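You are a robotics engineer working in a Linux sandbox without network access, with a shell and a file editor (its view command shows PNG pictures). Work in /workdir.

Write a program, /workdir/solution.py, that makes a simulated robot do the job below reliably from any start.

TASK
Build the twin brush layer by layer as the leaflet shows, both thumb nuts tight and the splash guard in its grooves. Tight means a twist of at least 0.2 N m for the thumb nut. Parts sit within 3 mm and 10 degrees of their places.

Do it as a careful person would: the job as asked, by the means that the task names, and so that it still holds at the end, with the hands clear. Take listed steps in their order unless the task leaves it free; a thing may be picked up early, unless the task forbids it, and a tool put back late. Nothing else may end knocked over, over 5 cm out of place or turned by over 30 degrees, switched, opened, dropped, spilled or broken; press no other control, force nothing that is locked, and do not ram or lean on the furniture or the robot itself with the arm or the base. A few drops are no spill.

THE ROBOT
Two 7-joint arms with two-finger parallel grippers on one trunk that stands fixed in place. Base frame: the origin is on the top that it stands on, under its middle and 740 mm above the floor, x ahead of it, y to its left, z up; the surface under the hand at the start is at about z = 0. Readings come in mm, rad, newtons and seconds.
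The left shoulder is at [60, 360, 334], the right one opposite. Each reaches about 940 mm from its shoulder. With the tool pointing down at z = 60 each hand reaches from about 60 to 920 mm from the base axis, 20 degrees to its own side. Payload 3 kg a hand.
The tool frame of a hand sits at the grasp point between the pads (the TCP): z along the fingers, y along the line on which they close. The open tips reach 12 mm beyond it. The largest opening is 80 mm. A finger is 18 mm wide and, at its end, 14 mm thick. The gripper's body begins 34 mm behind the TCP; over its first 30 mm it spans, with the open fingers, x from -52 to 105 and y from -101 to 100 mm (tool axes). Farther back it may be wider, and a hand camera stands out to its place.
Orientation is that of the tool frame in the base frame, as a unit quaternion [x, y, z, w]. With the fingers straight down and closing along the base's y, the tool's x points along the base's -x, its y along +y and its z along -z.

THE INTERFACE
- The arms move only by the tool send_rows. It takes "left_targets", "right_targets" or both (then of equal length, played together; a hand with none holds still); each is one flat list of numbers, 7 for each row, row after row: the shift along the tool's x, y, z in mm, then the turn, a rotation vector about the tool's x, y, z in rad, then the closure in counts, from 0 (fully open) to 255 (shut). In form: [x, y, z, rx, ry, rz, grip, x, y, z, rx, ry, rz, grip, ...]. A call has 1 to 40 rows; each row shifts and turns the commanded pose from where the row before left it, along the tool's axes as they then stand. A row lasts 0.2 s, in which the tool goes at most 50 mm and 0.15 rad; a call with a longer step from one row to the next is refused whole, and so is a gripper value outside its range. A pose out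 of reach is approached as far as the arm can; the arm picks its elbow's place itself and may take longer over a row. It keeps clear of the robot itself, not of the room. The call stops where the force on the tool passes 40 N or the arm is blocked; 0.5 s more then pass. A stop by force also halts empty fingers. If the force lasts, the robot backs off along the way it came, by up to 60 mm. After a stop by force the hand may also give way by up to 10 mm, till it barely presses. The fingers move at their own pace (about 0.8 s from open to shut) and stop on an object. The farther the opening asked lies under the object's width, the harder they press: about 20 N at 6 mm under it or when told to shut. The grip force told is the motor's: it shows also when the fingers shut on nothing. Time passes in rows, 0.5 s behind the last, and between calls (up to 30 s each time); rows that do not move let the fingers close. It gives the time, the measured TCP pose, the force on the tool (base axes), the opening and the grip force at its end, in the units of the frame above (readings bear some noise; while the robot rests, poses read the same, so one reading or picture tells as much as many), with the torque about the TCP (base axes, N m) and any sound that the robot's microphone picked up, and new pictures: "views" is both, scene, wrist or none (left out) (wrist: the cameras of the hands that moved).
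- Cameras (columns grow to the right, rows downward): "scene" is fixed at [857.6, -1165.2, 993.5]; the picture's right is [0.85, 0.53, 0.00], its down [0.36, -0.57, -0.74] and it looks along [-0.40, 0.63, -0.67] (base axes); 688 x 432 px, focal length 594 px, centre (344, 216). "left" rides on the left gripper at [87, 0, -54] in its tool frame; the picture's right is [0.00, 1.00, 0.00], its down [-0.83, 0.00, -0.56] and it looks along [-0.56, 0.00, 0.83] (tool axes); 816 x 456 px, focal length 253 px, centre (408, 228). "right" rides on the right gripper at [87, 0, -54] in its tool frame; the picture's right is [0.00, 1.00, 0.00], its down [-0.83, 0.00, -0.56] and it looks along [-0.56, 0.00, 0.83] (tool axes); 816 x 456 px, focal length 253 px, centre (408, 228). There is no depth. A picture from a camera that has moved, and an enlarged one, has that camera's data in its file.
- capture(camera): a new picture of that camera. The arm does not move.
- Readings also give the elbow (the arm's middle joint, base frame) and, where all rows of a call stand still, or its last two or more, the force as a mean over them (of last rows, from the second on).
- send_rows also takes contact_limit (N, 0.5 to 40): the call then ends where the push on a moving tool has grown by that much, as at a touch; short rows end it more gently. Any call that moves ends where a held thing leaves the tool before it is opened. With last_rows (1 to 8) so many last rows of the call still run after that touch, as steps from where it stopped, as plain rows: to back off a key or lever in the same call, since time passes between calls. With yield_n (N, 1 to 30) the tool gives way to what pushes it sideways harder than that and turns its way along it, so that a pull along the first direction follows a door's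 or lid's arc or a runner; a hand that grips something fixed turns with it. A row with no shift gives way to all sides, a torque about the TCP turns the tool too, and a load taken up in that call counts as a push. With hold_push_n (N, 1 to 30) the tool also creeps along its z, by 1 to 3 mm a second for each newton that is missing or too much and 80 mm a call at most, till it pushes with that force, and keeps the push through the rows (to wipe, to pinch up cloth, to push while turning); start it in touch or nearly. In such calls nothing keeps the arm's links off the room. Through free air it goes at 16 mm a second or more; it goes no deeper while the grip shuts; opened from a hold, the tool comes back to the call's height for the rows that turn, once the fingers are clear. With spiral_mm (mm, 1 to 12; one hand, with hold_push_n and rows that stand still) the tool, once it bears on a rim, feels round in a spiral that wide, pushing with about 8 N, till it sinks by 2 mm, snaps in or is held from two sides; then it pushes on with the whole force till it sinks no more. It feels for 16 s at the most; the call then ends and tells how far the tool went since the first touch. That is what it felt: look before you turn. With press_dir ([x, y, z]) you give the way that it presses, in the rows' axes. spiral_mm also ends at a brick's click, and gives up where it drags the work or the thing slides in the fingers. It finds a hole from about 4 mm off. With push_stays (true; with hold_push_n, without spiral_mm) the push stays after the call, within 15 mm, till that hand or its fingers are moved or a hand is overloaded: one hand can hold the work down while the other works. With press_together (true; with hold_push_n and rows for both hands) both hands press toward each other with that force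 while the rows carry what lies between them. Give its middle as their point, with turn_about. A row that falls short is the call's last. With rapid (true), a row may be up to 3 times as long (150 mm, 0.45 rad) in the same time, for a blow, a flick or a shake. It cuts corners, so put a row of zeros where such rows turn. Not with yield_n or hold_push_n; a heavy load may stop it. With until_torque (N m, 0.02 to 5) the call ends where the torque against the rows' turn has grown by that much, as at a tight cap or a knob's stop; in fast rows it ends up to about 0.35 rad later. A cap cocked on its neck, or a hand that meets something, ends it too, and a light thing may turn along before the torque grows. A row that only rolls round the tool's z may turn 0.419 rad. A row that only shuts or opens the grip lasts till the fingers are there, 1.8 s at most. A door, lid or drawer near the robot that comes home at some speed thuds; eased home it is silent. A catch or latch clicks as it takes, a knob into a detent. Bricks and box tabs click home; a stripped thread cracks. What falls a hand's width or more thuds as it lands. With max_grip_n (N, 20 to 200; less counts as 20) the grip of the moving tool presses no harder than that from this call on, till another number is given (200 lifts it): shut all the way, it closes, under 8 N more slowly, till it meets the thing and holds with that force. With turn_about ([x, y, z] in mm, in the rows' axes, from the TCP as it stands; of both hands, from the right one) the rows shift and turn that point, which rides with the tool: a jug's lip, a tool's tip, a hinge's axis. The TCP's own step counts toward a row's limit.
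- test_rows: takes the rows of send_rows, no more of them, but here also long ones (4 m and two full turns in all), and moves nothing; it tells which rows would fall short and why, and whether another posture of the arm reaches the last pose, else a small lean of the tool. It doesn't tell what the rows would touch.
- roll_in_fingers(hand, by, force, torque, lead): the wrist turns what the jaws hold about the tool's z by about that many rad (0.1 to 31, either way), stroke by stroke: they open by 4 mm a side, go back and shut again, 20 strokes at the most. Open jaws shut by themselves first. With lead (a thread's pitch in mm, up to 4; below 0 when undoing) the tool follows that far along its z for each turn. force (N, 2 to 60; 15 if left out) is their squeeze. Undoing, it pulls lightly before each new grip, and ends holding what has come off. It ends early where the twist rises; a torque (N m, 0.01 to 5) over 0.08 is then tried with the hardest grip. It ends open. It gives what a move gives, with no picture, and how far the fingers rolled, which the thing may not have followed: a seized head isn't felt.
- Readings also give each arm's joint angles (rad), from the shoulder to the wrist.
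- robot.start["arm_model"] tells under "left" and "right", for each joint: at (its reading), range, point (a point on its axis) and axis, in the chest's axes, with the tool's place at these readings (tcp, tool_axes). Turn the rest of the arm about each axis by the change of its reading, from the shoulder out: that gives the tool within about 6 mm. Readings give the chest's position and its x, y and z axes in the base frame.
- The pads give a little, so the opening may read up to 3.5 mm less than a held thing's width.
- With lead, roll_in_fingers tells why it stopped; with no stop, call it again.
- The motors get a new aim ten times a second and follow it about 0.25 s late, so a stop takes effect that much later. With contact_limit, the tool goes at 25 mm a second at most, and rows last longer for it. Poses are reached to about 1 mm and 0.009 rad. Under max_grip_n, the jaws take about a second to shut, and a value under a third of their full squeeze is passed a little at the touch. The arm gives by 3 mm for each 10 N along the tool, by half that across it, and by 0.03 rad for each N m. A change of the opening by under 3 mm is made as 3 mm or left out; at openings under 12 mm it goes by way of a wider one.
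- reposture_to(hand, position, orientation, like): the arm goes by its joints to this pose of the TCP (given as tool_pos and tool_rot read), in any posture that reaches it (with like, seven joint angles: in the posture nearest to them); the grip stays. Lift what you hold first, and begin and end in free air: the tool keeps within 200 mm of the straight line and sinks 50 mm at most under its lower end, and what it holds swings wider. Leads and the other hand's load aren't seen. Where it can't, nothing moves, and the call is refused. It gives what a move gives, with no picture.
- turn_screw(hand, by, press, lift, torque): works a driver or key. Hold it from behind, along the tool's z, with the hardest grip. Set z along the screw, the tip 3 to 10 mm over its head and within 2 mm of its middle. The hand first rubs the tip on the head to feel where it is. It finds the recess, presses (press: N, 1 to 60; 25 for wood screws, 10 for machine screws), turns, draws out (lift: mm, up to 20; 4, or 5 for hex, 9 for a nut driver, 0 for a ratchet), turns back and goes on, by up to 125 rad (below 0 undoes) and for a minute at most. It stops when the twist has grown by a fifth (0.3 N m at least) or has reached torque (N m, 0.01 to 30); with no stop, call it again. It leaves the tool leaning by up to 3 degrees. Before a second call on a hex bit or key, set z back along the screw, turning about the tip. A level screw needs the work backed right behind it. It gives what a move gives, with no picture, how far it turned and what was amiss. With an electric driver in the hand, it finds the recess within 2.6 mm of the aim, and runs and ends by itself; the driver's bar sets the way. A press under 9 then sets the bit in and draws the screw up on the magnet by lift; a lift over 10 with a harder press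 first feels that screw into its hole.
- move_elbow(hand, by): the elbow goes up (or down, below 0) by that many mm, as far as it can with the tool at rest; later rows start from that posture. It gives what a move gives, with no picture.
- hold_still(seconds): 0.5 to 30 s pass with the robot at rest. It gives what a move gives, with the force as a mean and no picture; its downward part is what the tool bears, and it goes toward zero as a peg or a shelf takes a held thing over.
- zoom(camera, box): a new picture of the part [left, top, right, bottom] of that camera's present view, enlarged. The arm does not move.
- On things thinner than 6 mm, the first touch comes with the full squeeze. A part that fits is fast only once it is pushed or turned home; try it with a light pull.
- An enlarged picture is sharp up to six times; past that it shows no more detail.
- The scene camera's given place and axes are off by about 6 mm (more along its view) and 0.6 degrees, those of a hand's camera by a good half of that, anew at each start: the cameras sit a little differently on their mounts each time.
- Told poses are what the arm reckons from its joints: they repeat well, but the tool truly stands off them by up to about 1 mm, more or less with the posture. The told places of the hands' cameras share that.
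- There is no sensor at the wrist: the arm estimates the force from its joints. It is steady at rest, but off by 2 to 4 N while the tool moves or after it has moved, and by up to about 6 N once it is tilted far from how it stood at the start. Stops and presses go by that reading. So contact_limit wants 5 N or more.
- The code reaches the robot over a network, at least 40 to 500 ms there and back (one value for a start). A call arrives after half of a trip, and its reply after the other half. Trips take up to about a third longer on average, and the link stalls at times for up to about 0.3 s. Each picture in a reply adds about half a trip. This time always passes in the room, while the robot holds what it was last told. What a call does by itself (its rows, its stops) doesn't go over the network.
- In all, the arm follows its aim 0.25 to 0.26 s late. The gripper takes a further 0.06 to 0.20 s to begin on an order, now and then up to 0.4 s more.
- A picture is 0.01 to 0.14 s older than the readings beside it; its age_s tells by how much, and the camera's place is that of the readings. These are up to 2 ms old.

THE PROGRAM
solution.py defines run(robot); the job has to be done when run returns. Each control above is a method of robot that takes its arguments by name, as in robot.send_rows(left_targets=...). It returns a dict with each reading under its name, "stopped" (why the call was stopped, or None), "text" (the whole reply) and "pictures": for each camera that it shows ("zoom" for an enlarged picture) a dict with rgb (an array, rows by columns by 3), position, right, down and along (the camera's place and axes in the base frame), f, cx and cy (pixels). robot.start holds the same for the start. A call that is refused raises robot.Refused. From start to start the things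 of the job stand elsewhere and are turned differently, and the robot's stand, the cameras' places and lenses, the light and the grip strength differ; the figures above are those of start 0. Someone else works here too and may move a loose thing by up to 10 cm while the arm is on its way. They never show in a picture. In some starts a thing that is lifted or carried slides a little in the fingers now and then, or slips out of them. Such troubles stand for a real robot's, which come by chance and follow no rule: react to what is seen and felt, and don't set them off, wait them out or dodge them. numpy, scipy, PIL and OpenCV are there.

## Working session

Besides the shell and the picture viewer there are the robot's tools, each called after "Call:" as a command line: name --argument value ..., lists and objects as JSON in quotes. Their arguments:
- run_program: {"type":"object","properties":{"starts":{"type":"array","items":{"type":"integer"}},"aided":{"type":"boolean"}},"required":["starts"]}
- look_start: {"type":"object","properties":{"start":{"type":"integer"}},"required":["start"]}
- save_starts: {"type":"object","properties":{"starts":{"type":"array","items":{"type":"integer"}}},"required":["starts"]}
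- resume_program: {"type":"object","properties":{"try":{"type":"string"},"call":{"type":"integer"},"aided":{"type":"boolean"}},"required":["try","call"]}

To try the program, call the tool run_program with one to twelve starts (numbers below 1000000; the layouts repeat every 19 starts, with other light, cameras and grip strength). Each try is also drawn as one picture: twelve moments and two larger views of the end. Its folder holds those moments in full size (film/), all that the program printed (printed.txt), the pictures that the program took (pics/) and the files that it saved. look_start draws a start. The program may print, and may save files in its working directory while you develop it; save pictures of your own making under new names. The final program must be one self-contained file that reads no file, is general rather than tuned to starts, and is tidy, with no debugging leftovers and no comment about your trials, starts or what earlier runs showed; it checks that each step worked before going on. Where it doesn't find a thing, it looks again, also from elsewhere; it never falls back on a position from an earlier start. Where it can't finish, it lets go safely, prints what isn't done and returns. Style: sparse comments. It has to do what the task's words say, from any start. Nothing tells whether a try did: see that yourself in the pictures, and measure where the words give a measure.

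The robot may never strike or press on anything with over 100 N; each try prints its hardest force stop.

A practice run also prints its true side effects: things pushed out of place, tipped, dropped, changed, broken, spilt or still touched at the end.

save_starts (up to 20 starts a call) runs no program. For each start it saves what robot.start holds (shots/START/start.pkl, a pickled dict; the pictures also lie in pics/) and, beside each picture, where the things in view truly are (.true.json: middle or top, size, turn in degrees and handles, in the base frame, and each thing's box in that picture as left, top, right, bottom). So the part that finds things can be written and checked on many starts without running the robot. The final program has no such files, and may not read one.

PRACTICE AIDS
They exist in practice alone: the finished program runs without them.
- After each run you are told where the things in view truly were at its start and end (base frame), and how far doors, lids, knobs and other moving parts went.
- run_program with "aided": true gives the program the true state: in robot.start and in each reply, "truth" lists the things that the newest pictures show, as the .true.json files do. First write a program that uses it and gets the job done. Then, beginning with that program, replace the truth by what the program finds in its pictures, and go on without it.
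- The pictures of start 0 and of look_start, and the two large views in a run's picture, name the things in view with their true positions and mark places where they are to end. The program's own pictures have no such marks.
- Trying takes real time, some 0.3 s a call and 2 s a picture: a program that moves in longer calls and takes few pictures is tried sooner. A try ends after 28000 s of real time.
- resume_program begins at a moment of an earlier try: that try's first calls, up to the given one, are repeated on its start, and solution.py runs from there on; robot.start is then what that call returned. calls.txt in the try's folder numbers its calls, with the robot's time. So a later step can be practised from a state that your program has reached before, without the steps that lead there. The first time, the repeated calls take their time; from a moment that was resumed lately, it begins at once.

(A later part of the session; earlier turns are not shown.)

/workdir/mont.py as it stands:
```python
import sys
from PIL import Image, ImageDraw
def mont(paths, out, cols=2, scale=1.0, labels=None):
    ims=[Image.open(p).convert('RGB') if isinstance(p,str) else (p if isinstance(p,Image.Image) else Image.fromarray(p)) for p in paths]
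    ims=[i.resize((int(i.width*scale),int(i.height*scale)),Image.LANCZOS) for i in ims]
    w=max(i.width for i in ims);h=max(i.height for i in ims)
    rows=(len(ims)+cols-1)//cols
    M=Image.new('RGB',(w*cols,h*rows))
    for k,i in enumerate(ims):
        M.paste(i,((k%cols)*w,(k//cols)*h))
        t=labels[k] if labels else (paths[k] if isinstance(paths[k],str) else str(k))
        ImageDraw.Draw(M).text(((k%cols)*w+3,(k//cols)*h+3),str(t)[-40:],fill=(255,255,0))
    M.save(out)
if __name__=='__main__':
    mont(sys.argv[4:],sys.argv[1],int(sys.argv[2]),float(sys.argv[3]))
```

```bash
cd /workdir && cat src/h_room.py src/g_kinds.py src/f_models.py
```

```text
# ---------------------------------------------------------------- keeping clear

class Hand:
    """Boxes round the hand in the tool's axes, mirrored in y, each with the room that it needs."""

    def __init__(self, opening, between=0.0, sweep=0.0, load=None):
        self.opening, inner, outer = opening, between / 2, opening / 2
        rows = [(-9, inner, -8, 9, outer + 14, 12, 2.5), (-10, inner, -20, 10, outer + 21, -8, 3),
                (-11, inner, -34, 11, outer + 28, -20, 3), (-24, 0, -112, 24, 93, -34, 4), (-17, 93, -112, 17, 102, -34, 4),
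                (-53, 0, -112, -24, 19, -46, 4), (24, 0, -112, 80, 14, -70, 4), (73, 0, -112, 113, 24, -50, 4),
                (-46, 0, -160, 46, 46, -100, 5), (-30, 0, -160, 30, 92, -112, 5), (-60, 0, -280, 60, 60, -160, 8)]
        rows, self.load = np.array(rows, float), load
        self.low, self.high, self.need = rows[:, :3] - sweep * UP, rows[:, 3:6], rows[:, 6]
        self.corners = np.array([[(x, side * high[1], high[2]) for x in (low[0], high[0]) for side in (-1, 1)]
                                 for low, high in zip(self.low, self.high)])
        self.soles = grid((-9, 9), (inner, outer + 14), (12, 12), step=9)
        self.soles = np.vstack([self.soles, self.soles * (1, -1, 1)])

    def gaps(self, T, points):
        """Each box's distance from the nearest of the points."""
        q = (points - T[:3, 3]) @ T[:3, :3]
        q[:, 1] = np.abs(q[:, 1])
        q = q[np.all((q > self.low.min(0) - 40) & (q < self.high.max(0) + 40), 1)]
        beyond = np.maximum(np.maximum(self.low[:, None] - q, q - self.high[:, None]), 0)
        return np.sqrt(np.min(np.sum(beyond ** 2, 2), 1, initial=1600.0))

    def room(self, T, points):
        """The smallest gap as a multiple of what is needed there."""
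        body = apply(T, self.corners[3:])[..., 2].min() - BOARD_Z
        return min(np.min(self.gaps(T, points) / self.need), body / 6)

    def leeway(self, T, points):
        """The smallest gap in mm to tall things and to the height that loose parts reach."""
        gaps = [self.gaps(T, points).min(), apply(T, self.corners)[..., 2].min() - 35]
        if self.load:
            carried = T @ self.load.pose
            beyond = np.maximum(np.abs(apply(inverse(carried), points)) - self.load.kind.half, 0)
            gaps += [np.linalg.norm(beyond, axis=1).min(), apply(carried, self.load.kind.corners())[:, 2].min() - 35]
        return min(gaps)


@dataclass
class Bench:
    """What is known of the work place; the poses of fitted parts are in the axes of the kit."""
    base: np.ndarray
    loose: list
    fitted: list
    failures: list

    def failures_at(self, kind, place):
        return sum(thing.kind is kind and gap(thing.place, place) < 15 for thing in self.failures)

    @property
    def model(self):
        """The outlines of the base as far as it is built."""
        tops = [[part.place[2] + part.kind.half[2] for part in self.fitted if part.kind is not GUARD and side * part.place[0] >= 0]
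                for side in (-1, 1)]
        return partial(base_model, covered=[max(heights, default=PLATE_Z) for heights in tops])

    def ground(self, points, margin=0.0):
        x, y, _ = np.moveaxis(apply(inverse(self.base), points), -1, 0)
        inside = [(low - margin < value) & (value < high + margin) for value, (low, high) in ((x, BOARD_X), (y, BOARD_Y))]
        return BOARD_Z * (inside[0] & inside[1])

    def resting(self, kind, place):
        """How a round thing lies at this place: flat, or leaning on the board's edge."""
        x, y, _ = apply(inverse(self.base), place)
        out, way = max((x - BOARD_X[1], 0), (y - BOARD_Y[1], 1), (BOARD_X[0] - x, 2), (BOARD_Y[0] - y, 3))
        radius, _, half = kind.half
        if not 0 < out < radius:
            return pose((*place[:2], half + BOARD_Z * (out <= 0)))
        rim = half - 2 * (kind.model is ring_model)  # the bristles are thinner than the hub
        tilts = np.linspace(0, 0.8, 81)
        heights = rim * np.cos(tilts) + radius * np.sin(tilts)
        k = np.argmin(np.abs(out * np.sin(tilts) + (heights - BOARD_Z) * np.cos(tilts) - (half if out < 15.5 else rim)))
        return pose((*place[:2], heights[k]), tilts[k] * (self.base @ level((0, 0, 0), way * np.pi / 2))[:3, 1])

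    def obstacles(self, but=None):
        own = [grid((-84, 84), (-56, 71), (PLATE_Z, PLATE_Z), step=7)]
        for side in (-1, 1):
            own += [column(7, PLATE_Z, SHOULDER_Z) + (side * SHAFT_X, 0, 0), column(4, SHOULDER_Z, TIP_Z) + (side * SHAFT_X, 0, 0),
                    grid((57, 72), (43, 57), (PLATE_Z, POST_Z), step=7) * (side, 1, 1),
                    grid((16, 24), (-120, -80), (16, 16), step=8) * (side, 1, 1)]
        leaflet = grid((-245, 240), (BOARD_Y[1] + 15,) * 2, (0, 275), step=14)
        leaflet[:, 1] += 0.6 * leaflet[:, 2]
        own += [leaflet, grid((-600, 600), (360, 360), (0, 250), step=25), grid((-600, 600), (360, 560), (250, 250), step=25)]
        own += [apply(part.pose, part.kind.skin()) for part in self.fitted]
        points = [apply(self.base, np.vstack(own)), column(50, 0, 115, 10), column(28, 115, 330, 12)]
        for thing in self.loose:
            if thing is not but:
                points.append(apply(thing.pose, thing.kind.skin()))
                if thing.kind is GUARD:
                    points.append(apply(thing.pose, grid((-41, 41), (-12, 12), (-30, -30), step=6)))
        return np.vstack(points)


def backed(T, by):
    return T @ pose((0, 0, -by))


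def wrist_leeway(arm, T, points):
    wrist = arm.wrist(T)
    return min(np.linalg.norm(points - wrist, axis=1).min(), wrist[2] - 35) - 62


def routes(arm, goal, hand, points, hub):
    """Ways to the goal that keep clear of things, shortest first: straight out, across, straight in."""
    height = TRAVEL_Z + (hand.load.kind.half[2] * 2 if hand.load else 0)
    points = points[points[:, 2] > 35]

    def leeway(T):
        return min(hand.leeway(T, points), wrist_leeway(arm, T, points))

    def clear(way, growth):
        ends = [(end, leeway(end) - 1) for end in (way[0], way[-1])]
        return all(arm.suits(T) and leeway(T) >= min(25, *(room + growth * apart(T, end) for end, room in ends))
                   for T in arm.path(way[1:], 20, 0.15, way[0]))

    def exits(T):
        rise = height - T[2, 3]
        ends = [raised_to(T, height)] + [backed(T, rise / -T[2, 2])] * int(T[2, 2] > -0.98) if rise > 5 else []
        return [[]] + [[end] for end in ends if clear([T, end], 0.0)]

    ways = itertools.product(exits(arm.aim), ([], [raised_to(hub, height)]), exits(goal))
    ways = [(out + via + back + [goal], (out or [arm.aim]) + via + (back or [goal])) for out, via, back in ways]
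    for way, across in sorted(ways, key=lambda ways: sum(map(apart, [arm.aim] + ways[0], ways[0]))):
        if apart(across[0], across[-1]) < 25 or clear(across, 0.1):
            yield way


@dataclass
class Grasp:
    pose: np.ndarray
    hand: Hand
    final: bool          # whether the thing can be measured and fitted as it is then held
    worth: float


def grasps(arm, thing, bench):
    """Ways to grip the thing across its width with room round the hand, best first."""
    kind, normal = thing.kind, thing.pose[:3, 2]
    points = bench.obstacles(but=thing)
    points = points[np.linalg.norm(points - thing.place, axis=1) < 450]
    frame = pose(thing.place, swing(UP, normal)) if kind.round else thing.pose
    yaws = np.arange(0, 2 * np.pi, np.pi / 16 if kind.round else np.pi)
    found = []
    for aside in (0, -7, 7, -14, 14, -20, 20) if kind is BAR else (0,):
        hand = Hand(kind.width + 12 + 2 * abs(aside), kind.width - 6, STAND_OFF)
        for yaw, lean in itertools.product(yaws, np.radians((0, 8, 16, 25, 35, 45, 55, -8, -16, -24, -35))):
            height = kind.grip_z + 12 * np.cos(lean) + 9 * abs(np.sin(lean)) - 12
            T = frame @ hand_pose((0, aside, height), yaw) @ pose(rotvec=(0, lean, 0))
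            soles = apply(T, hand.soles)
            lift = max(0.0, np.max(bench.ground(soles, 3.0) + 1.8 - soles[:, 2])) / normal[2]
            T = shifted(T, lift * normal)
            if lift > 5 or T[2, 2] > -0.55 or not (arm.suits(T) and arm.suits(backed(T, STAND_OFF))):
                continue
            room = hand.room(T, points)
            final = 0 <= lean <= kind.most_lean
            if room >= 1 and wrist_leeway(arm, T, points) > 10 and (final or kind is not GUARD):
                awkward = 2 * abs(lean) + 2 * lean ** 2 + 0.8 * (not final) + 0.2 * lift + 0.05 * abs(aside)
                strain = arm.strain(T) + arm.strain(backed(T, STAND_OFF)) + 0.25 * arm.turn_to(T)
                found.append(Grasp(T, hand, final, 2.5 * np.log(min(room, 3.0)) - awkward - strain))
    return sorted(found, key=lambda grasp: -grasp.worth)


def blockers(arm, thing, bench):
    """The fewest loose things that have to go before this one can be gripped."""
    others = [other for other in bench.loose if other is not thing and other.kind is not GUARD]
    skins = [apply(other.pose, other.kind.skin()) for other in others]
    cleared = replace(bench, loose=[other for other in bench.loose if other.kind is GUARD])
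    groups = [[other for other, skin in zip(others, skins) if grasp.hand.room(grasp.pose, skin) < 1.3]
              for grasp in grasps(arm, thing, cleared)[:20]]
    return min(filter(None, groups), key=len, default=[])


def free_spots(bench, kind, fetcher):
    """Places where a thing can lie flat and be taken again with an upright hand, best first."""
    points, margin = bench.obstacles(), kind.half[0] + 8
    spots = apply(bench.base, grid(BOARD_X, BOARD_Y, (BOARD_Z, BOARD_Z), step=12))
    spots = spots[bench.ground(spots, -margin) > 0]
    room, headroom = (cKDTree(some[:, :2]).query(spots[:, :2])[0] for some in (points, points[points[:, 2] > 45]))
    reach = np.linalg.norm(spots[:, :2] - fetcher.shoulder[:2], axis=1)
    ease = ramp(reach, 290, 380) * ramp(reach, 760, 640)
    score = 2 * ramp(room - margin, 0, 45) + ramp(headroom, 60, 200) + 2 * ease
    return peaks(spots[None], np.where((room > margin) & (ease > 0), score, 0)[None], 0, 40)


# ---------------------------------------------------------------- kinds of things

@dataclass(frozen=True)
class Kind:
    name: str
    count: int
    model: object
    half: tuple
    turns: int           # in how many turns about its axis it fits; 0 for any
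    grip_z: float        # height of the grasp point over its middle
    most_lean: float     # of the hand against its axis, if it is to be fitted from that grasp
    least_colour: float

    @property
    def round(self):
        return self.turns != 2

    @property
    def width(self):
        return 2 * self.half[1]

    def corners(self, margin=0.0):
        x, y, z = self.half
        return grid((-x - margin, x + margin), (-y - margin, y + margin), (-z, z), step=1000)

    def skin(self):
        x, y, z = self.half
        return column(x, -z, z) if self.round else grid((-x, x), (-y, y), (-z, z), step=6.0)


BLUE = Kind('blue ring', 4, ring_model, (29.0, 29.0, 7.0), 6, 7.0, 0.45, 0.35)
YELLOW = Kind('yellow ring', 3, ring_model, (29.0, 29.0, 7.0), 6, 7.0, 0.45, 0.35)
SPACER = Kind('spacer', 7, spacer_model, (17.5, 17.5, 7.0), 6, 7.0, 0.45, 0.38)
BAR = Kind('bridge bar', 1, bar_model, tuple(BAR_HALF), 2, 9.5, 0.3, 0.25)
NUT = Kind('thumb nut', 2, nut_model, (13.0, 13.0, 9.0), 0, 8.0, 0.0, 0.4)
GUARD = Kind('splash guard', 1, guard_model, tuple(GUARD_HALF), 2, 46.0, 0.3, 0.45)


@dataclass(eq=False)
class Thing:
    kind: Kind
    pose: np.ndarray

    @property
    def place(self):
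        return self.pose[:3, 3]


# The leaflet: what goes on the left and on the right shaft, from the bottom up, and all parts on their seats in order.
LAYERS = [(BLUE, SPACER), (SPACER, YELLOW)] * 3 + [(BLUE, SPACER)]
STACK_Z = PLATE_Z + LAYER * len(LAYERS)
PARTS = [Thing(kind, level((side * SHAFT_X, 0, PLATE_Z + LAYER * (k + 0.5)), np.pi / 2))
         for k, layer in enumerate(LAYERS) for side, kind in zip((-1, 1), layer)]
PARTS += [Thing(BAR, level((0, 0, STACK_Z + BAR_HALF[2])))]
PARTS += [Thing(NUT, level((side * SHAFT_X, 0, STACK_Z + 2 * BAR_HALF[2] + NUT.half[2]))) for side in (-1, 1)]
PARTS += [Thing(GUARD, level((0, GROOVE_Y, PLATE_Z + GUARD_HALF[2])))]


def identify(view, thing, within, bench):
    """Fits a thing that lies near its supposed place in any turn, flat or leaning; the guard stands in its holder."""
    kind, tilts, grain, free = thing.kind, [(0, 0, 0)], 0.7, range(6)
    if kind.round:
        tilts += [swing(UP, thing.pose[:3, 2]), *ring_points(0.35, 0, 6)]
        yaws = np.radians((0, 15, 30, 45)) if kind.turns else [0]
    elif kind is GUARD:
        yaws, free = heading(thing.pose[:3, 0]) + np.radians(np.arange(-6, 7)), (0, 1, 5)
    else:
        yaws, grain = np.radians(np.arange(0, 180, 3)), 1.6
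    guesses = [pose(thing.place, tilt) @ level((0, 0, 0), yaw) for tilt in tilts for yaw in yaws]
    shifts = grid((-within, within), (-within, within), (0, 0), step=1.2 * grain)
    T, quality = best_fit([view], kind.model, guesses, shifts, 4, grain, free)
    if not kind.round:
        return T, quality
    # Seen along its axis, its tilt hardly shows; so the ways in which it can rest there get the benefit of the doubt.
    fits = [(T, quality, 0.1)]
    for rest in (bench.resting(kind, T[:3, 3] + off) for off in ring_points(2.5, 0, 4)):
        normal = rest[:3, 2]
        turned = pose(T[:3, 3] + kind.half[2] * (T[:3, 2] - normal), swing(T[:3, 2], normal)) @ shifted(T, -T[:3, 3])
        turned = refine([view], kind.model, turned, free=(0, 1, 2, 5))
        fits.append((turned, support(view, kind.model, turned), 0.02 * abs(turned[2, 3] - rest[2, 3])))
    return max(fits, key=lambda fit: fit[1] - fit[2])[:2]


def spot_things(views, bench):
    """The loose things that these pictures show, of each kind the most distinct first."""
    local = lattice((-520, 540), (-340, 200), 0, 2.0)
    floor = apply(bench.base, local)
    floor[..., 2] = bench.ground(floor)
    tops = floor + 13 * UP
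    plans = [Plan(view, tops) for view in views]
    free = (np.abs(local[..., 0]) > 80) | (np.abs(local[..., 1] - 8) > 60)
    things = []
    for kind in (BLUE, YELLOW, BAR, NUT, SPACER):
        score = np.max([plan.likeness(kind.name) * plan.steep for plan in plans], 0) * free
        for thing in things:
            score[np.linalg.norm(tops - thing.place, axis=2) < thing.kind.half[1] + 0.6 * kind.half[1]] = 0
        missing = kind.count - sum(part.kind is kind for part in bench.fitted)
        spots = peaks(tops, score, kind.least_colour, 1.7 * kind.half[0])
        for top in sorted(spots, key=partial(bench.failures_at, kind))[:missing]:
            things.append(Thing(kind, bench.resting(kind, top) if kind.round else fit_from_afar(views, kind, top - 1.5 * UP)[0]))
    ridges = apply(bench.base, local) + (BOARD_Z + 2 * GUARD_HALF[2]) * UP
    score = np.max([plan.likeness(GUARD.name) * plan.seen for plan in (Plan(view, ridges) for view in views)], 0) * free
    fits = [fit_from_afar(views, GUARD, top - GUARD_HALF[2] * UP) for top in peaks(ridges, score, GUARD.least_colour, 70)[:10]]
    T, quality = max(fits, key=lambda fit: fit[1], default=(None, 0))
    log('guard fits', sorted([round(float(f[1]), 2) for f in fits])[-3:])  # dev
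    return things + [Thing(GUARD, T)] * int(quality > 0.52)


def fit_from_afar(views, kind, middle):
    nearest = sorted((view for view in views if view.shows(middle, 20)), key=lambda view: gap(view.eye, middle))[:2]
    if len(nearest) < 2:
        return pose(middle), 0.0
    guesses = [level(middle, yaw) for yaw in np.radians(np.arange(0, 180, 3))]
    return best_fit(nearest, kind.model, guesses, grid((-20, 20), (-20, 20), (0, 0), step=2.0), 3, 2.0, (0, 1, 5))


# ---------------------------------------------------------------- the things' outlines

def base_model(eye, covered=(PLATE_Z, PLATE_Z)):
    """The base with its posts and its shafts, which are covered up to these heights."""
    plate = rectangle(-73.0, 73.0, -45.0, 60.2, 24.2, 7.0)
    rows = [plate[~facing(plate, eye)]]
    for side, built in zip((-1, 1), covered):
        x = side * SHAFT_X
        corners = ring_points(7.04, SHOULDER_Z, 12)[1::2] + (x, 0, 0)
        flats = np.vstack([line(a, b, 2.0) for a, b in zip(corners, np.roll(corners, -1, 0))])
        front = facing(flats, eye)
        if built < SHOULDER_Z - 10:
            turning = front[::len(flats) // 6] != np.roll(front[::len(flats) // 6], 1)
            rows += [flats[front]] + [line(c, c + (built + 5 - SHOULDER_Z) * UP, 5.0) for c in corners[turning]]
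        if built < TIP_Z - 10:
            rows += [flanks(4.06, max(built + 2, 128), TIP_Z - 3, eye, x), circle(3.06, TIP_Z, 20, x)]
        else:
            middle = np.array([x, 0, built - NUT.half[2]])
            rows.append(nut_model(eye - middle)[::3] + (*middle, 0, 0, 0))
        for outline in ([(57, 43), (72, 43), (72, 57.2), (57, 57.2)], [(57, 46.35), (66.25, 46.35), (66.25, 54.35), (57, 54.35)]):
            rows += [line((side * a[0], a[1], POST_Z), (side * b[0], b[1], POST_Z), 2.2) for a, b in zip(outline, outline[1:])]
    rows = np.vstack(rows)
    for side, built in zip((-1, 1), covered):
        if built > PLATE_Z:
            rows = rows[beside_pole(rows, eye, side * SHAFT_X, 30.0, PLATE_Z, min(built, SHOULDER_Z + 6))]
    return rows


def hex_hole():
    return np.vstack([polygon(ring_points(8.9, 7.0, 6), 1.7), polygon(ring_points(7.4, 5.5, 6), 1.5)])


def ring_model(eye):
    near = facing(circle(14.7, 7), eye)
    return np.vstack([hex_hole(), circle(14.85, 6.7)[~near], circle(14.6, 6.8)[near]])


def spacer_model(eye):
    foot = circle(17.5, -6.6)
    return np.vstack([hex_hole(), circle(17.4, 6.75), foot[facing(foot, eye)], flanks(17.5, -5, 5, eye)])


def nut_model(eye):
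    near = facing(circle(13.1, 0), eye)
    rims = [circle(13.1, z)[near] for z in (8.15, -1.9)]
    return np.vstack([circle(12.0, 9.05), circle(4.32, 9.0, 32), *rims, flanks(13.1, -1, 6, eye, step=1.5)])


def bar_model(eye):
    holes = [circle(5.0, 4.5, 24, side * SHAFT_X) for side in (-1, 1)]
    return np.vstack([block(BAR_HALF - 0.08, eye, 5.0), *holes])


def guard_model(eye):
    edges = block(GUARD_HALF - 0.2, eye, 5.0)
    edges = edges[(edges[:, 2] > -45) | (np.abs(edges[:, 0]) > 45)]
    if abs(eye[1]) > 20 or np.linalg.norm(eye) > 240:
        return edges
    # Seen edge-on, only its corners tell where it is within its own plane.
    x, y, z = (GUARD_HALF - 0.2) * (np.sign(eye[0]), 1, 1)
    ends = [((x, -z), (x, 20 - z)), ((x, z), (x, z - 8)), ((x, z), (0.9 * x, z)), ((-x, z), (-0.7 * x, z))]
    sides = [line((a[0], side, a[1]), (b[0], side, b[1]), gap(a, b) / 5) for a, b in ends for side in (-y, y)]
    return np.vstack([edges[::3], *sides, *[edges[np.abs(edges[:, 4]) > 0.9]] * 5])
```

```bash
cd /workdir && cat src/dev_log.py && cat ev.py && for s in 1 25; do echo "=== $s"; grep -n -E "TROUBLE|NOT ARR|STOPPED|BLOCKER|MAKE|STEP" runs/023_start$s/log.txt | cut -c1-420; done
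```

```text
import pickle as _pickle
_kept = []
_states = []
_file = None
class Counting:
    def __init__(s, robot, start=None): s._r, s.calls, s.start, s.Refused, s.last = robot, 0, start or robot.start, robot.Refused, robot.start
    def __getattr__(s, name):
        f = getattr(s._r, name)
        def g(**k):
            r = f(**k); s.calls += 1; s.last = r
            if name not in ('send_rows', 'test_rows', 'capture', 'zoom', 'hold_still', 'move_elbow'): log('CALL', s.calls, name, k, words(r))
            return r
        return g
def words(r):
    return ' / '.join(l for l in r['text'].splitlines() if not l.startswith(('left_', 'right_', 'chest', 'time')))[:700]
def _fmt(x):
    if isinstance(x, np.ndarray): return '[' + ' '.join('%.1f' % v for v in x.ravel()) + ']'
    if isinstance(x, (float, np.floating)): return '%.2f' % x
    return str(x)
def log(*a):
    global _file
    _file = _file or open('log.txt', 'w')
    print(*map(_fmt, a), file=_file, flush=True)
def keep(tag, views, **more):
    pack = lambda v: {**{k: x for k, x in v.__dict__.items() if k not in ('toned', 'rgb')}, 'jpg': cv2.imencode('.jpg', v.rgb, [cv2.IMWRITE_JPEG_QUALITY, 97, cv2.IMWRITE_JPEG_SAMPLING_FACTOR, cv2.IMWRITE_JPEG_SAMPLING_FACTOR_444])[1]}
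    _kept.append(dict(tag=tag, views=[pack(v) for v in views], **more))
def state(J, tag):
    st = J.robot.start
    s = {k: v for k, v in st.items() if k not in ('pictures', 'truth', 'text')}
    s['pictures'] = {n: {k: (np.shape(v) if k == 'rgb' else v) for k, v in p.items()} for n, p in st['pictures'].items()}
    th = lambda t: (t.kind.name, t.pose.copy())
    _states.append(dict(tag=tag, call=J.robot.calls, start=s, mount=J.right.mount, width=J.right.width, base=J.bench.base, loose=[th(t) for t in J.bench.loose],
                        fitted=len(J.bench.fitted), held=th(J.held) if J.held else None, taken_from=J.taken_from))
    log('STATE', len(_states) - 1, tag, 'call', J.robot.calls, 't', J.arm.shared['readings']['time'])
def dump():
    _pickle.dump(_states, open('states.pkl', 'wb'))
    _pickle.dump(_kept, open('kept.pkl', 'wb'))
import glob,pickle,sys,os,cv2,numpy as np,build
from mont import mont
exec(compile(build.text(True,'FIRST=0'),'core','exec'),globals())
def log(*a): pass
def V(d):
    v=View.__new__(View); v.__dict__.update(d)
    if 'jpg' in d: v.rgb=cv2.imdecode(d['jpg'],1)
    return v
def kept(pat):
    for f in sorted(glob.glob(f'/workdir/runs/{pat}/kept.pkl')): yield f.split('/')[-2],pickle.load(open(f,'rb'))
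K={k.name:k for k in(BLUE,YELLOW,SPACER,BAR,NUT,GUARD)}
def overlay(v,model,T,col=(255,0,0),k=1):
    im=cv2.resize(v.rgb,None,fx=k,fy=k,interpolation=cv2.INTER_CUBIC)
    for p in (trace(v,visible(v,model,T),T)[0]+.5)*k-.5: cv2.circle(im,(int(round(p[0]*16)),int(round(p[1]*16))),18,col,-1,cv2.LINE_AA,4)
    return im
class FakeRobot:
    class Refused(Exception): pass
    def __init__(s,n): s.start=pickle.load(open(f'/workdir/shots/{n}/start.pkl','rb'))
    def test_rows(s,**k): return dict(text='every row is in reach')
=== 1
4:MAKE ROOM bridge bar [321.8 -356.4 20.5]
6:BLOCKER blue ring [283.4 -425.5 9.8]
17:STATE 0 STEP blue ring [-26.   0.  32.] call 60 t 78.30
30:STATE 1 STEP spacer [26.  0. 32.] call 82 t 105.00
43:STATE 2 STEP spacer [-26.   0.  46.] call 105 t 131.90
56:STATE 3 STEP yellow ring [26.  0. 46.] call 127 t 156.00
69:STATE 4 STEP blue ring [-26.   0.  60.] call 149 t 178.70
82:STATE 5 STEP spacer [26.  0. 60.] call 171 t 201.60
95:STATE 6 STEP spacer [-26.   0.  74.] call 194 t 226.40
108:STATE 7 STEP yellow ring [26.  0. 74.] call 216 t 250.20
121:STATE 8 STEP blue ring [-26.   0.  88.] call 238 t 273.20
139:STATE 9 STEP spacer [26.  0. 88.] call 275 t 319.80
152:STATE 10 STEP spacer [-26.   0. 102.] call 297 t 344.80
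165:STATE 11 STEP yellow ring [ 26.   0. 102.] call 319 t 369.20
178:STATE 12 STEP blue ring [-26.   0. 116.] call 341 t 391.60
180:BLOCKER thumb nut [655.2 -451.1 18.0]
186:BLOCKER thumb nut [131.3 43.3 18.0]
192:BLOCKER spacer [696.7 -333.9 12.3]
198:BLOCKER bridge bar [353.3 -105.5 13.5]
205:BLOCKER thumb nut [463.1 -536.7 18.0]
211:BLOCKER thumb nut [539.0 -512.4 18.0]
217:BLOCKER spacer [623.4 -496.7 16.0]
223:BLOCKER bridge bar [581.1 -605.8 13.5]
230:TROUBLE the blue ring cannot be gripped where it lies 566.20
234:BLOCKER bridge bar [662.7 -471.7 20.5]
240:BLOCKER thumb nut [461.9 -535.1 18.0]
246:BLOCKER thumb nut [656.8 -581.8 18.0]
252:BLOCKER spacer [557.0 -494.8 16.0]
259:BLOCKER bridge bar [682.4 -472.2 13.5]
265:BLOCKER thumb nut [463.1 -536.7 18.0]
271:BLOCKER thumb nut [522.1 -596.5 18.0]
277:BLOCKER spacer [547.5 -504.1 16.0]
284:TROUBLE the blue ring cannot be gripped where it lies 747.10
288:TROUBLE the left arm did not get where it was sent 815.50
289:NOT ARRIVED [[300.0, 18.0, 330.0]] [301.5 -9.9 326.3] time: 828.6
298:TROUBLE the left arm did not get where it was sent 828.60
301:TROUBLE the blue ring cannot be gripped where it lies 839.00
305:TROUBLE the left arm did not get where it was sent 907.10
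=== 25
4:MAKE ROOM bridge bar [357.0 -321.8 20.5]
6:BLOCKER blue ring [300.4 -369.6 9.8]
19:STATE 0 STEP blue ring [-26.   0.  32.] call 66 t 99.10
33:STATE 1 STEP spacer [26.  0. 32.] call 91 t 130.80
37:TROUBLE the spacer left the fingers 142.70
52:STATE 2 STEP spacer [-26.   0.  46.] call 138 t 198.40
65:STATE 3 STEP yellow ring [26.  0. 46.] call 161 t 227.60
78:STATE 4 STEP blue ring [-26.   0.  60.] call 184 t 256.10
91:STATE 5 STEP spacer [26.  0. 60.] call 207 t 283.10
104:STATE 6 STEP spacer [-26.   0.  74.] call 230 t 310.70
117:STATE 7 STEP yellow ring [26.  0. 74.] call 252 t 337.40
130:STATE 8 STEP blue ring [-26.   0.  88.] call 274 t 362.70
143:STATE 9 STEP spacer [26.  0. 88.] call 296 t 388.70
156:STATE 10 STEP spacer [-26.   0. 102.] call 318 t 414.20
174:STATE 11 STEP yellow ring [ 26.   0. 102.] call 355 t 461.00
187:STATE 12 STEP blue ring [-26.   0. 116.] call 377 t 490.20
191:NOT ARRIVED [[205.0, -134.0, 37.0], [205.0, -118.0, 93.0]] [205.8 -119.1 89.8] time: 501.5
200:TROUBLE the blue ring left the fingers 501.50
215:STATE 13 STEP spacer [ 26.   0. 116.] call 423 t 554.30
222:TROUBLE the spacer cannot be gripped where it lies 582.20
```

```bash
cd /workdir && sed -n '1,18p;176,310p' runs/023_start1/log.txt | cut -c1-330 | grep -v "^   stage" | head -150
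```

```text
calibrated [0.2 0.3 -4.8] [0.1 0.1 0.1] [392.9 -285.9] -45.25
guard fits [0.31, 0.33, 0.65]
survey [('blu', 283, -425, 10), ('blu', 283, 47, 16), ('blu', 102, -231, 11), ('blu', 450, -170, 16), ('yel', 394, -463, 16), ('yel', 590, -383, 16), ('yel', 488, -487, 16), ('bri', 322, -356, 20), ('thu', 655, -451, 18), ('thu', 131, 43, 18), ('spa', 499, -243, 16), ('spa', 267, -176, 16), ('spa', 477, -365, 16), ('spa', 170, -
MAKE ROOM bridge bar [321.8 -356.4 20.5]
examine bridge bar 0.73 [322.1 -357.1 20.8] 1.87
BLOCKER blue ring [283.4 -425.5 9.8]
examine blue ring 0.73 [283.4 -424.5 9.9] 10.31
grasp [281.9 -426.0 22.0] roll -26.84 tilt 19.02 rel 25.00 fold 232.82 room 4.37
gripped 56.30 [30.2]
in hand blue ring 0.80 [-4.8 -0.1 11.1] change [-0.1 -0.1 -0.0] [0.5 -0.3 0.5]
put down [598.6 -538.2 9.0] [0.0 0.1 0.2] [-0.2 0.7 2.7]
examine bridge bar 0.78 [322.4 -356.9 20.7] 0.49
grasp [308.3 -371.0 32.2] roll -87.72 tilt 16.49 rel 16.00 fold 224.84 room 2.73
gripped 25.30 [29.5]
in hand bridge bar 0.76 [-2.9 0.2 10.9] change [-0.3 0.2 0.3] [-1.4 -0.5 -0.4]
put down [353.3 -105.5 9.0] [-0.7 0.1 0.0] [0.4 0.7 1.9]
STATE 0 STEP blue ring [-26.   0.  32.] call 60 t 78.30
examine blue ring 0.78 [597.5 -536.9 17.7] 0.00
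on base yellow ring 0.66 [-0.1 0.7 0.7]
base 3 0.75 [-0.1 0.6] -45.42
STATE 12 STEP blue ring [-26.   0. 116.] call 341 t 391.60
examine blue ring 0.74 [100.5 -231.9 9.9] 10.89
BLOCKER thumb nut [655.2 -451.1 18.0]
examine thumb nut 0.81 [655.6 -450.2 18.6] 0.00
grasp [655.6 -450.2 26.6] roll -47.64 tilt 0.00 rel 0.00 fold 524.23 room 5.00
gripped 25.10 [30.0]
in hand thumb nut 0.78 [0.6 0.1 7.1] change [-0.2 0.1 -0.6] [-0.5 0.4 0.0]
put down [463.1 -536.7 9.0] [0.6 -0.0 0.6] [0.2 0.1 1.7]
BLOCKER thumb nut [131.3 43.3 18.0]
examine thumb nut 0.80 [134.7 40.3 18.8] 0.00
grasp [134.7 40.3 26.8] roll -68.17 tilt 0.00 rel 0.00 fold 334.63 room 2.31
gripped 25.30 [30.2]
in hand thumb nut 0.75 [-0.2 0.0 7.5] change [-0.4 0.0 0.3] [0.0 0.3 0.0]
put down [539.0 -512.4 9.0] [0.1 0.6 0.5] [-0.3 0.2 3.1]
BLOCKER spacer [696.7 -333.9 12.3]
examine spacer 0.76 [691.4 -337.1 14.7] 25.93
grasp [694.5 -334.0 23.7] roll 17.15 tilt 14.52 rel -35.00 fold 571.62 room 2.26
gripped 33.70 [30.1]
in hand spacer 0.59 [5.7 0.0 8.1] change [-0.0 0.0 -0.2] [-2.2 -1.5 -4.0]
put down [623.4 -496.7 9.0] [0.2 -0.1 0.1] [0.3 0.8 2.4]
BLOCKER bridge bar [353.3 -105.5 13.5]
examine bridge bar 0.80 [352.0 -105.6 13.0] 0.62
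grasp [352.0 -105.5 23.2] roll 78.69 tilt 0.62 rel -0.00 fold 318.67 room 5.00
gripped 25.30 [30.3]
in hand bridge bar 0.77 [-0.1 -0.1 9.7] change [-0.3 -0.1 -0.7] [1.1 0.3 0.3]
put down [581.1 -605.8 9.0] [0.8 -0.2 -0.0] [1.2 0.9 0.9]
examine blue ring 0.66 [100.9 -231.9 13.0] 10.31
BLOCKER thumb nut [463.1 -536.7 18.0]
examine thumb nut 0.72 [463.8 -536.8 18.2] 0.00
grasp [463.8 -536.8 26.2] roll -55.12 tilt 0.00 rel 0.00 fold 367.07 room 5.00
gripped 25.10 [29.7]
in hand thumb nut 0.71 [-0.3 0.1 6.6] change [0.2 0.1 -0.5] [-0.1 0.4 0.0]
put down [463.1 -536.7 9.0] [-0.1 -0.3 0.5] [0.8 -0.4 2.9]
BLOCKER thumb nut [539.0 -512.4 18.0]
examine thumb nut 0.68 [539.0 -512.0 18.4] 0.00
grasp [539.0 -512.0 26.4] roll -49.90 tilt 0.00 rel 0.00 fold 426.72 room 5.00
gripped 25.10 [29.8]
in hand thumb nut 0.76 [0.1 0.1 7.9] change [0.0 0.1 -0.2] [-0.1 0.3 -0.0]
put down [657.0 -581.5 9.0] [0.1 -0.3 0.4] [-0.8 1.1 3.8]
BLOCKER spacer [623.4 -496.7 16.0]
examine spacer 0.78 [624.1 -495.6 16.2] 0.00
grasp [624.1 -495.6 23.2] roll -53.99 tilt 0.00 rel 0.00 fold 503.14 room 5.00
gripped 34.10 [30.3]
in hand spacer 0.67 [-0.0 0.0 7.1] change [-0.3 0.0 -0.2] [0.1 -0.2 -0.3]
put down [555.9 -495.8 9.0] [0.1 0.3 0.3] [-0.3 1.1 5.4]
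BLOCKER bridge bar [581.1 -605.8 13.5]
examine bridge bar 0.87 [582.0 -606.7 13.1] 0.94
grasp [582.1 -606.5 23.3] roll -94.82 tilt 0.94 rel 0.00 fold 501.43 room 5.00
gripped 25.30 [30.0]
in hand bridge bar 0.74 [-0.5 0.1 9.9] change [-0.4 0.1 -0.4] [-0.3 0.4 0.5]
put down [665.6 -472.0 9.0] [-0.2 0.5 0.1] [-1.2 -0.2 1.7]
examine blue ring 0.69 [100.4 -232.3 8.7] 10.89
TROUBLE the blue ring cannot be gripped where it lies 566.20
guard fits [0.31, 0.35, 0.66]
survey [('blu', 101, -231, 10), ('bri', 663, -472, 20), ('thu', 462, -535, 18), ('thu', 657, -582, 18), ('spa', 557, -495, 16), ('spl', 249, 1, 59)]
examine blue ring 0.72 [100.6 -232.3 10.0] 10.89
BLOCKER bridge bar [662.7 -471.7 20.5]
examine bridge bar 0.84 [665.0 -471.8 12.5] 1.26
grasp [665.2 -471.6 23.5] roll -94.55 tilt 1.26 rel 0.00 fold 539.41 room 5.00
gripped 25.30 [29.8]
in hand bridge bar 0.74 [-0.2 0.1 8.8] change [-0.1 0.1 -1.0] [-0.8 0.3 0.2]
put down [682.4 -472.2 9.0] [0.1 0.7 -0.2] [0.7 -0.6 2.5]
BLOCKER thumb nut [461.9 -535.1 18.0]
examine thumb nut 0.78 [463.2 -537.3 18.2] 0.00
grasp [463.2 -537.3 26.2] roll -100.03 tilt 0.00 rel -0.00 fold 366.74 room 5.00
gripped 25.30 [29.8]
in hand thumb nut 0.80 [1.1 0.0 8.1] change [0.3 0.0 -0.6] [0.3 0.2 -0.0]
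put down [463.1 -536.7 9.0] [0.2 -0.8 0.4] [-0.5 1.1 1.4]
BLOCKER thumb nut [656.8 -581.8 18.0]
examine thumb nut 0.72 [657.4 -582.3 18.4] 0.00
grasp [657.4 -582.3 26.4] roll -92.10 tilt 0.00 rel -0.00 fold 558.66 room 5.00
gripped 24.90 [30.6]
in hand thumb nut 0.76 [-0.2 0.1 7.7] change [0.5 0.1 0.0] [-0.1 0.2 0.0]
put down [522.1 -596.5 9.0] [0.3 0.1 0.4] [-1.2 1.0 5.1]
BLOCKER spacer [557.0 -494.8 16.0]
examine spacer 0.78 [555.7 -496.1 16.4] 0.00
grasp [555.7 -496.1 23.4] roll -97.15 tilt 0.00 rel -0.00 fold 438.58 room 5.00
gripped 33.90 [30.1]
in hand spacer 0.67 [0.1 0.1 6.9] change [-0.0 0.1 0.2] [-0.1 -0.0 -0.5]
put down [547.5 -504.1 9.0] [0.6 0.1 0.7] [0.2 0.8 5.7]
examine blue ring 0.68 [100.6 -231.5 11.9] 10.31
BLOCKER bridge bar [682.4 -472.2 13.5]
examine bridge bar 0.85 [682.2 -471.8 12.7] 0.62
grasp [682.2 -471.6 23.1] roll -94.97 tilt 0.62 rel -0.00 fold 554.28 room 5.00
gripped 25.30 [30.4]
in hand bridge bar 0.75 [-0.4 0.1 9.9] change [-0.0 0.1 0.1] [-0.2 0.3 0.4]
put down [665.5 -505.7 9.0] [0.7 0.6 0.1] [-0.3 0.8 2.8]
BLOCKER thumb nut [463.1 -536.7 18.0]
examine thumb nut 0.70 [463.4 -537.3 18.6] 0.00
grasp [463.4 -537.3 26.6] roll -88.77 tilt 0.00 rel -0.00 fold 366.79 room 5.00
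gripped 25.10 [30.2]
in hand thumb nut 0.73 [0.5 0.1 8.2] change [0.2 0.1 -0.1] [-0.8 0.4 0.0]
put down [463.1 -536.7 9.0] [0.7 -0.0 0.6] [-0.3 1.0 2.3]
BLOCKER thumb nut [522.1 -596.5 18.0]
examine thumb nut 0.72 [522.4 -596.4 18.3] 0.00
grasp [522.4 -596.4 26.3] roll -85.43 tilt 0.00 rel 0.00 fold 442.97 room 5.00
gripped 25.10 [30.6]
in hand thumb nut 0.77 [-0.4 0.1 7.8] change [-0.3 0.1 -0.1] [-0.0 0.1 -0.0]
put down [522.1 -596.5 9.0] [-0.1 -0.1 0.2] [0.4 0.3 1.4]
BLOCKER spacer [547.5 -504.1 16.0]
examine spacer 0.77 [547.8 -504.2 16.2] 0.00
grasp [547.8 -504.2 23.2] roll -96.04 tilt 0.00 rel -0.00 fold 433.41 room 5.00
gripped 33.90 [29.8]
in hand spacer 0.63 [-0.4 0.0 7.2] change [-0.5 0.0 0.2] [-0.3 -0.1 -0.4]
put down [547.5 -504.1 9.0] [-0.1 0.2 0.4] [0.1 0.1 1.3]
examine blue ring 0.69 [100.5 -232.2 8.6] 10.89
TROUBLE the blue ring cannot be gripped where it lies 747.10
guard fits [0.31, 0.34, 0.63]
survey [('blu', 102, -230, 11), ('bri', 661, -504, 20), ('thu', 463, -537, 18), ('thu', 521, -598, 18), ('spa', 547, -502, 16), ('spl', 249, 0, 59)]
calibrated [-0.2 1.9 -3.9] [0.4 -0.2 -0.2] [392.5 -286.3] -44.90
TROUBLE the left arm did not get where it was sent 815.50
NOT ARRIVED [[300.0, 18.0, 330.0]] [301.5 -9.9 326.3] time: 828.6
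left_tool_pos: [301.5, -9.9, 326.3]
left_tool_rot: [0.923, -0.385, 0.003, -0.001]
left_ft_force: [-1.3, -0.1, -0.2]
left_torque: [-0.09, -0.26, 0.01]
left_opening: 80.1
left_finger_force: 0.0
left_joint angles: [1.684, -0.394, -0.648, 2.417, -0.274, 1.058, -2.721]
left_elbow: [116.2, 415
TROUBLE the left arm did not get where it was sent 828.60
guard fits [0.35, 0.41, 0.7]
survey [('blu', 100, -232, 11), ('spa', -131, -208, 7), ('spl', 248, 0, 59)]
TROUBLE the blue ring cannot be gripped where it lies 839.00
guard fits [0.35, 0.35, 0.71]
survey [('blu', 100, -232, 11), ('spa', -131, -211, 7), ('spl', 248, 0, 59)]
calibrated [0.1 -0.4 0.1] [-0.0 -0.0 -0.0] [392.4 -286.7] -44.96
TROUBLE the left arm did not get where it was sent 907.10
```

```bash
cd /workdir && ls runs/023_start1 runs/023_start1/film; sed -n '33,52p;185,240p' runs/023_start25/log.txt | cut -c1-420 | grep -v "^   stage"
```

```text
runs/023_start1:
calls.txt
film
film.png
kept.pkl
log.txt
pics
printed.txt
solution.py
states.pkl

runs/023_start1/film:
00_0s.png
01_43s.png
02_81s.png
03_117s.png
04_164s.png
05_226s.png
06_314s.png
07_431s.png
08_596s.png
09_699s.png
10_818s.png
11_911s.png
STATE 1 STEP spacer [26.  0. 32.] call 91 t 130.80
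examine spacer 0.74 [632.2 -582.7 16.6] 0.00
grasp [632.2 -582.7 23.6] roll -102.49 tilt 0.00 rel 0.00 fold 536.16 room 5.00
gripped 23.10 [0.1]
TROUBLE the spacer left the fingers 142.70
guard fits [0.32, 0.32, 0.66]
survey [('blu', 205, -134, 16), ('blu', 145, 37, 16), ('blu', 525, -459, 16), ('yel', 511, -564, 13), ('yel', 427, -390, 16), ('yel', 545, -341, 16), ('bri', 729, -434, 20), ('thu', 692, -536, 18), ('thu', 246, 0, 18), ('spa', 652, -355, 16), ('spa', 615, -403, 16), ('spa', 631, -529, 16), ('spa', 304, -41, 16), ('spa', 546, -169, 16), ('spa', 624, -242, 16), ('spa', 88, -149, 7), ('spl', 283, 36, 59)]
examine spacer 0.82 [653.1 -354.8 15.3] 0.00
grasp [653.1 -354.8 22.8] roll 33.25 tilt 0.00 rel -0.00 fold 515.79 room 5.00
gripped 34.30 [24.1]
in hand spacer 0.65 [0.3 -0.1 6.4] change [-0.1 -0.1 -1.2] [-0.3 0.5 0.2]
on base spacer 0.66 [0.1 0.4 -0.3]
base 3 0.77 [-0.2 0.1] -44.99
STATE 2 STEP spacer [-26.   0.  46.] call 138 t 198.40
on base yellow ring 0.63 [0.4 0.5 1.0]
base 3 0.75 [-0.7 0.4] -44.98
STATE 12 STEP blue ring [-26.   0. 116.] call 377 t 490.20
examine blue ring 0.82 [205.0 -134.6 16.2] 0.00
grasp [205.0 -134.6 25.2] roll -12.23 tilt 16.00 rel 16.00 fold 248.42 room 5.00
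gripped 56.40 [23.9]
NOT ARRIVED [[205.0, -134.0, 37.0], [205.0, -118.0, 93.0]] [205.8 -119.1 89.8] time: 501.5
left_tool_pos: [280.4, 260.2, 419.8]
left_tool_rot: [0.21, 0.978, -0.001, -0.001]
left_ft_force: [-0.1, 1.4, -0.4]
left_torque: [-0.21, 0.09, -0.17]
left_opening: 79.9
left_finger_force: 0.1
left_joint angles: [0.616, -1.059, -0.126, 2.665, -0.106, 1.534, 0.138]
left_elbow: [-125.9, 505.
TROUBLE the blue ring left the fingers 501.50
guard fits [0.34, 0.36, 0.65]
survey [('blu', 205, -125, 16), ('bri', 731, -434, 20), ('thu', 693, -536, 18), ('thu', 248, 0, 18), ('spa', 303, -41, 16), ('spl', 283, 35, 59)]
examine blue ring 0.83 [205.2 -125.4 16.3] 0.00
grasp [205.2 -125.4 25.3] roll -1.97 tilt 16.00 rel 16.00 fold 250.87 room 5.00
gripped 56.80 [24.4]
in hand blue ring 0.74 [-1.2 -0.1 8.8] change [0.6 -0.1 -0.8] [-0.2 -0.1 0.0]
on base blue ring 0.68 [0.3 -0.0 1.1]
base 3 0.74 [-0.0 0.1] -44.91
STATE 13 STEP spacer [ 26.   0. 116.] call 423 t 554.30
examine spacer 0.74 [302.5 -39.3 16.5] 0.00
examine spacer 0.80 [302.5 -39.0 16.5] 0.00
grasp [302.5 -39.0 26.2] roll -52.92 tilt 24.00 rel -24.00 fold 283.76 room 1.62
gripped 33.70 [23.6]
in hand spacer 0.64 [4.3 -0.0 8.5] change [0.1 -0.0 -0.4] [0.2 -0.7 0.2]
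put down [508.1 -492.4 9.0] [-1.0 -0.0 0.1] [0.5 -0.3 0.0]
TROUBLE the spacer cannot be gripped where it lies 582.20
```

```bash
cd /workdir && tail -30 runs/023_start25/calls.txt | cut -c1-260; tail -20 runs/023_start25/printed.txt; for s in 0 4 21 22 28 29 30 31 32 35; do echo "=== $s"; grep -n -E "TROUBLE|NOT ARR|STOPPED|BLOCKER|MAKE" runs/023_start$s/log.txt | cut -c1-200; done
```

```text
577 608.1 s test_rows
578 608.4 s test_rows
579 608.5 s test_rows
580 608.8 s test_rows
581 609.0 s test_rows
582 609.1 s test_rows
583 609.3 s test_rows
584 609.5 s test_rows
585 609.7 s test_rows
586 609.9 s test_rows
587 610.0 s test_rows
588 610.2 s test_rows
589 610.4 s test_rows
590 610.6 s test_rows
591 610.8 s test_rows
592 610.9 s test_rows
593 611.1 s test_rows
594 611.3 s test_rows
595 613.6 s send_rows
596 614.9 s send_rows
597 615.8 s send_rows
598 617.2 s send_rows
599 617.4 s test_rows
600 617.6 s test_rows
601 617.8 s test_rows
602 618.0 s test_rows
603 618.2 s test_rows
604 618.4 s test_rows
605 618.6 s test_rows
606 618.8 s test_rows
    ~~~~~~~~~^^
  File "solution.py", line 1483, in build
    self.persist(partial(self.fit, part), part.kind)
    ~~~~~~~~~~~~^^^^^^^^^^^^^^^^^^^^^^^^^^^^^^^^^^^^
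  File "solution.py", line 1467, in persist
    self.survey(wanted)
    ~~~~~~~~~~~^^^^^^^^
  File "solution.py", line 1098, in survey
    self.bench.loose = spot_things(views, self.bench)
                       ~~~~~~~~~~~^^^^^^^^^^^^^^^^^^^
  File "solution.py", line 749, in spot_things
    score = np.max([plan.likeness(kind.name) * plan.steep for plan in plans], 0) * free
            ~~~~~~^^^^^^^^^^^^^^^^^^^^^^^^^^^^^^^^^^^^^^^^^^^^^^^^^^^^^^^^^^^^^^
    return _wrapreduction(a, np.maximum, 'max', axis, None, out,
                          keepdims=keepdims, initial=initial, where=where)
    return ufunc.reduce(obj, axis, dtype, out, **passkwargs)
           ~~~~~~~~~~~~^^^^^^^^^^^^^^^^^^^^^^^^^^^^^^^^^^^^^
ValueError: zero-size array to reduction operation maximum which has no identity
=== 0
4:MAKE ROOM bridge bar [356.6 -321.4 20.5]
185:NOT ARRIVED [[525.0, -495.0, 214.0], [409.0, -233.0, 171.0]] [485.1 -406.8 199.6] time: 531.2
194:TROUBLE the blue ring left the fingers 531.20
=== 4
4:MAKE ROOM bridge bar [357.2 -321.6 20.5]
29:TROUBLE the spacer left the fingers 117.70
=== 21
4:MAKE ROOM bridge bar [356.5 -321.8 20.5]
91:NOT ARRIVED [[316.0, 95.0, 93.0], [316.0, 95.0, 61.0]] [315.5 93.9 74.3] time: 222.8
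100:TROUBLE the right arm did not get where it was sent 222.80
104:TROUBLE the spacer is no longer where it was seen 252.10
208:TROUBLE the spacer cannot be gripped where it lies 485.90
=== 22
4:MAKE ROOM bridge bar [357.2 -322.0 20.5]
142:STOPPED [-0.9 -1.2 -8.9] [1.6 -0.8 -0.1] stopped in row 7 (right hand): the arm was blocked (arm near the robot's body); the commanded pose is now the measured one
143:TROUBLE the fingers met something on their way to the spacer 461.40
147:TROUBLE the spacer is no longer where it was seen 499.60
213:TROUBLE the spacer cannot be gripped where it lies 727.70
218:STOPPED [-0.4 -0.8 -8.3] [0.7 -0.4 0.9] stopped in row 7 (right hand): the arm was blocked (arm near the robot's body); the commanded pose is now the measured one
219:TROUBLE the fingers met something on their way to the spacer 773.70
222:TROUBLE the spacer cannot be gripped where it lies 801.00
226:TROUBLE the spacer is no longer where it was seen 848.90
229:TROUBLE the spacer cannot be gripped where it lies 874.40
=== 28
4:MAKE ROOM bridge bar [356.4 -321.4 20.5]
66:BLOCKER spacer [231.1 -135.8 16.0]
132:TROUBLE the blue ring left the fingers 424.50
=== 29
4:MAKE ROOM bridge bar [357.5 -322.0 20.5]
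343:TROUBLE the splash guard does not go into its grooves 887.10
=== 30
4:MAKE ROOM bridge bar [356.5 -321.6 20.5]
81:TROUBLE the spacer left the fingers 242.00
=== 31
4:MAKE ROOM bridge bar [355.8 -322.7 20.5]
9:STOPPED [0.2 -0.4 -36.0] [0.5 0.0 -0.5] None
10:TROUBLE the fingers met something on their way to the bridge bar 68.90
13:MAKE ROOM bridge bar [357.5 -322.9 20.5]
173:NOT ARRIVED [[245.0, -379.0, 30.0], [269.0, -379.0, 83.0]] [244.9 -379.2 22.2] time: 495.2
182:TROUBLE the right arm did not get where it was sent 495.20
=== 32
4:MAKE ROOM bridge bar [356.3 -321.6 20.5]
40:TROUBLE the spacer left the fingers 147.70
=== 35
4:MAKE ROOM bridge bar [356.9 -321.9 20.5]
15:TROUBLE the blue ring left the fingers 80.90
200:TROUBLE the spacer is no longer where it was seen 474.00
321:NOT ARRIVED [[283.0, 35.0, 117.0], [283.0, 35.0, 175.0]] [282.6 35.0 175.5] time: 808.9
330:TROUBLE the splash guard left the fingers 808.90
```

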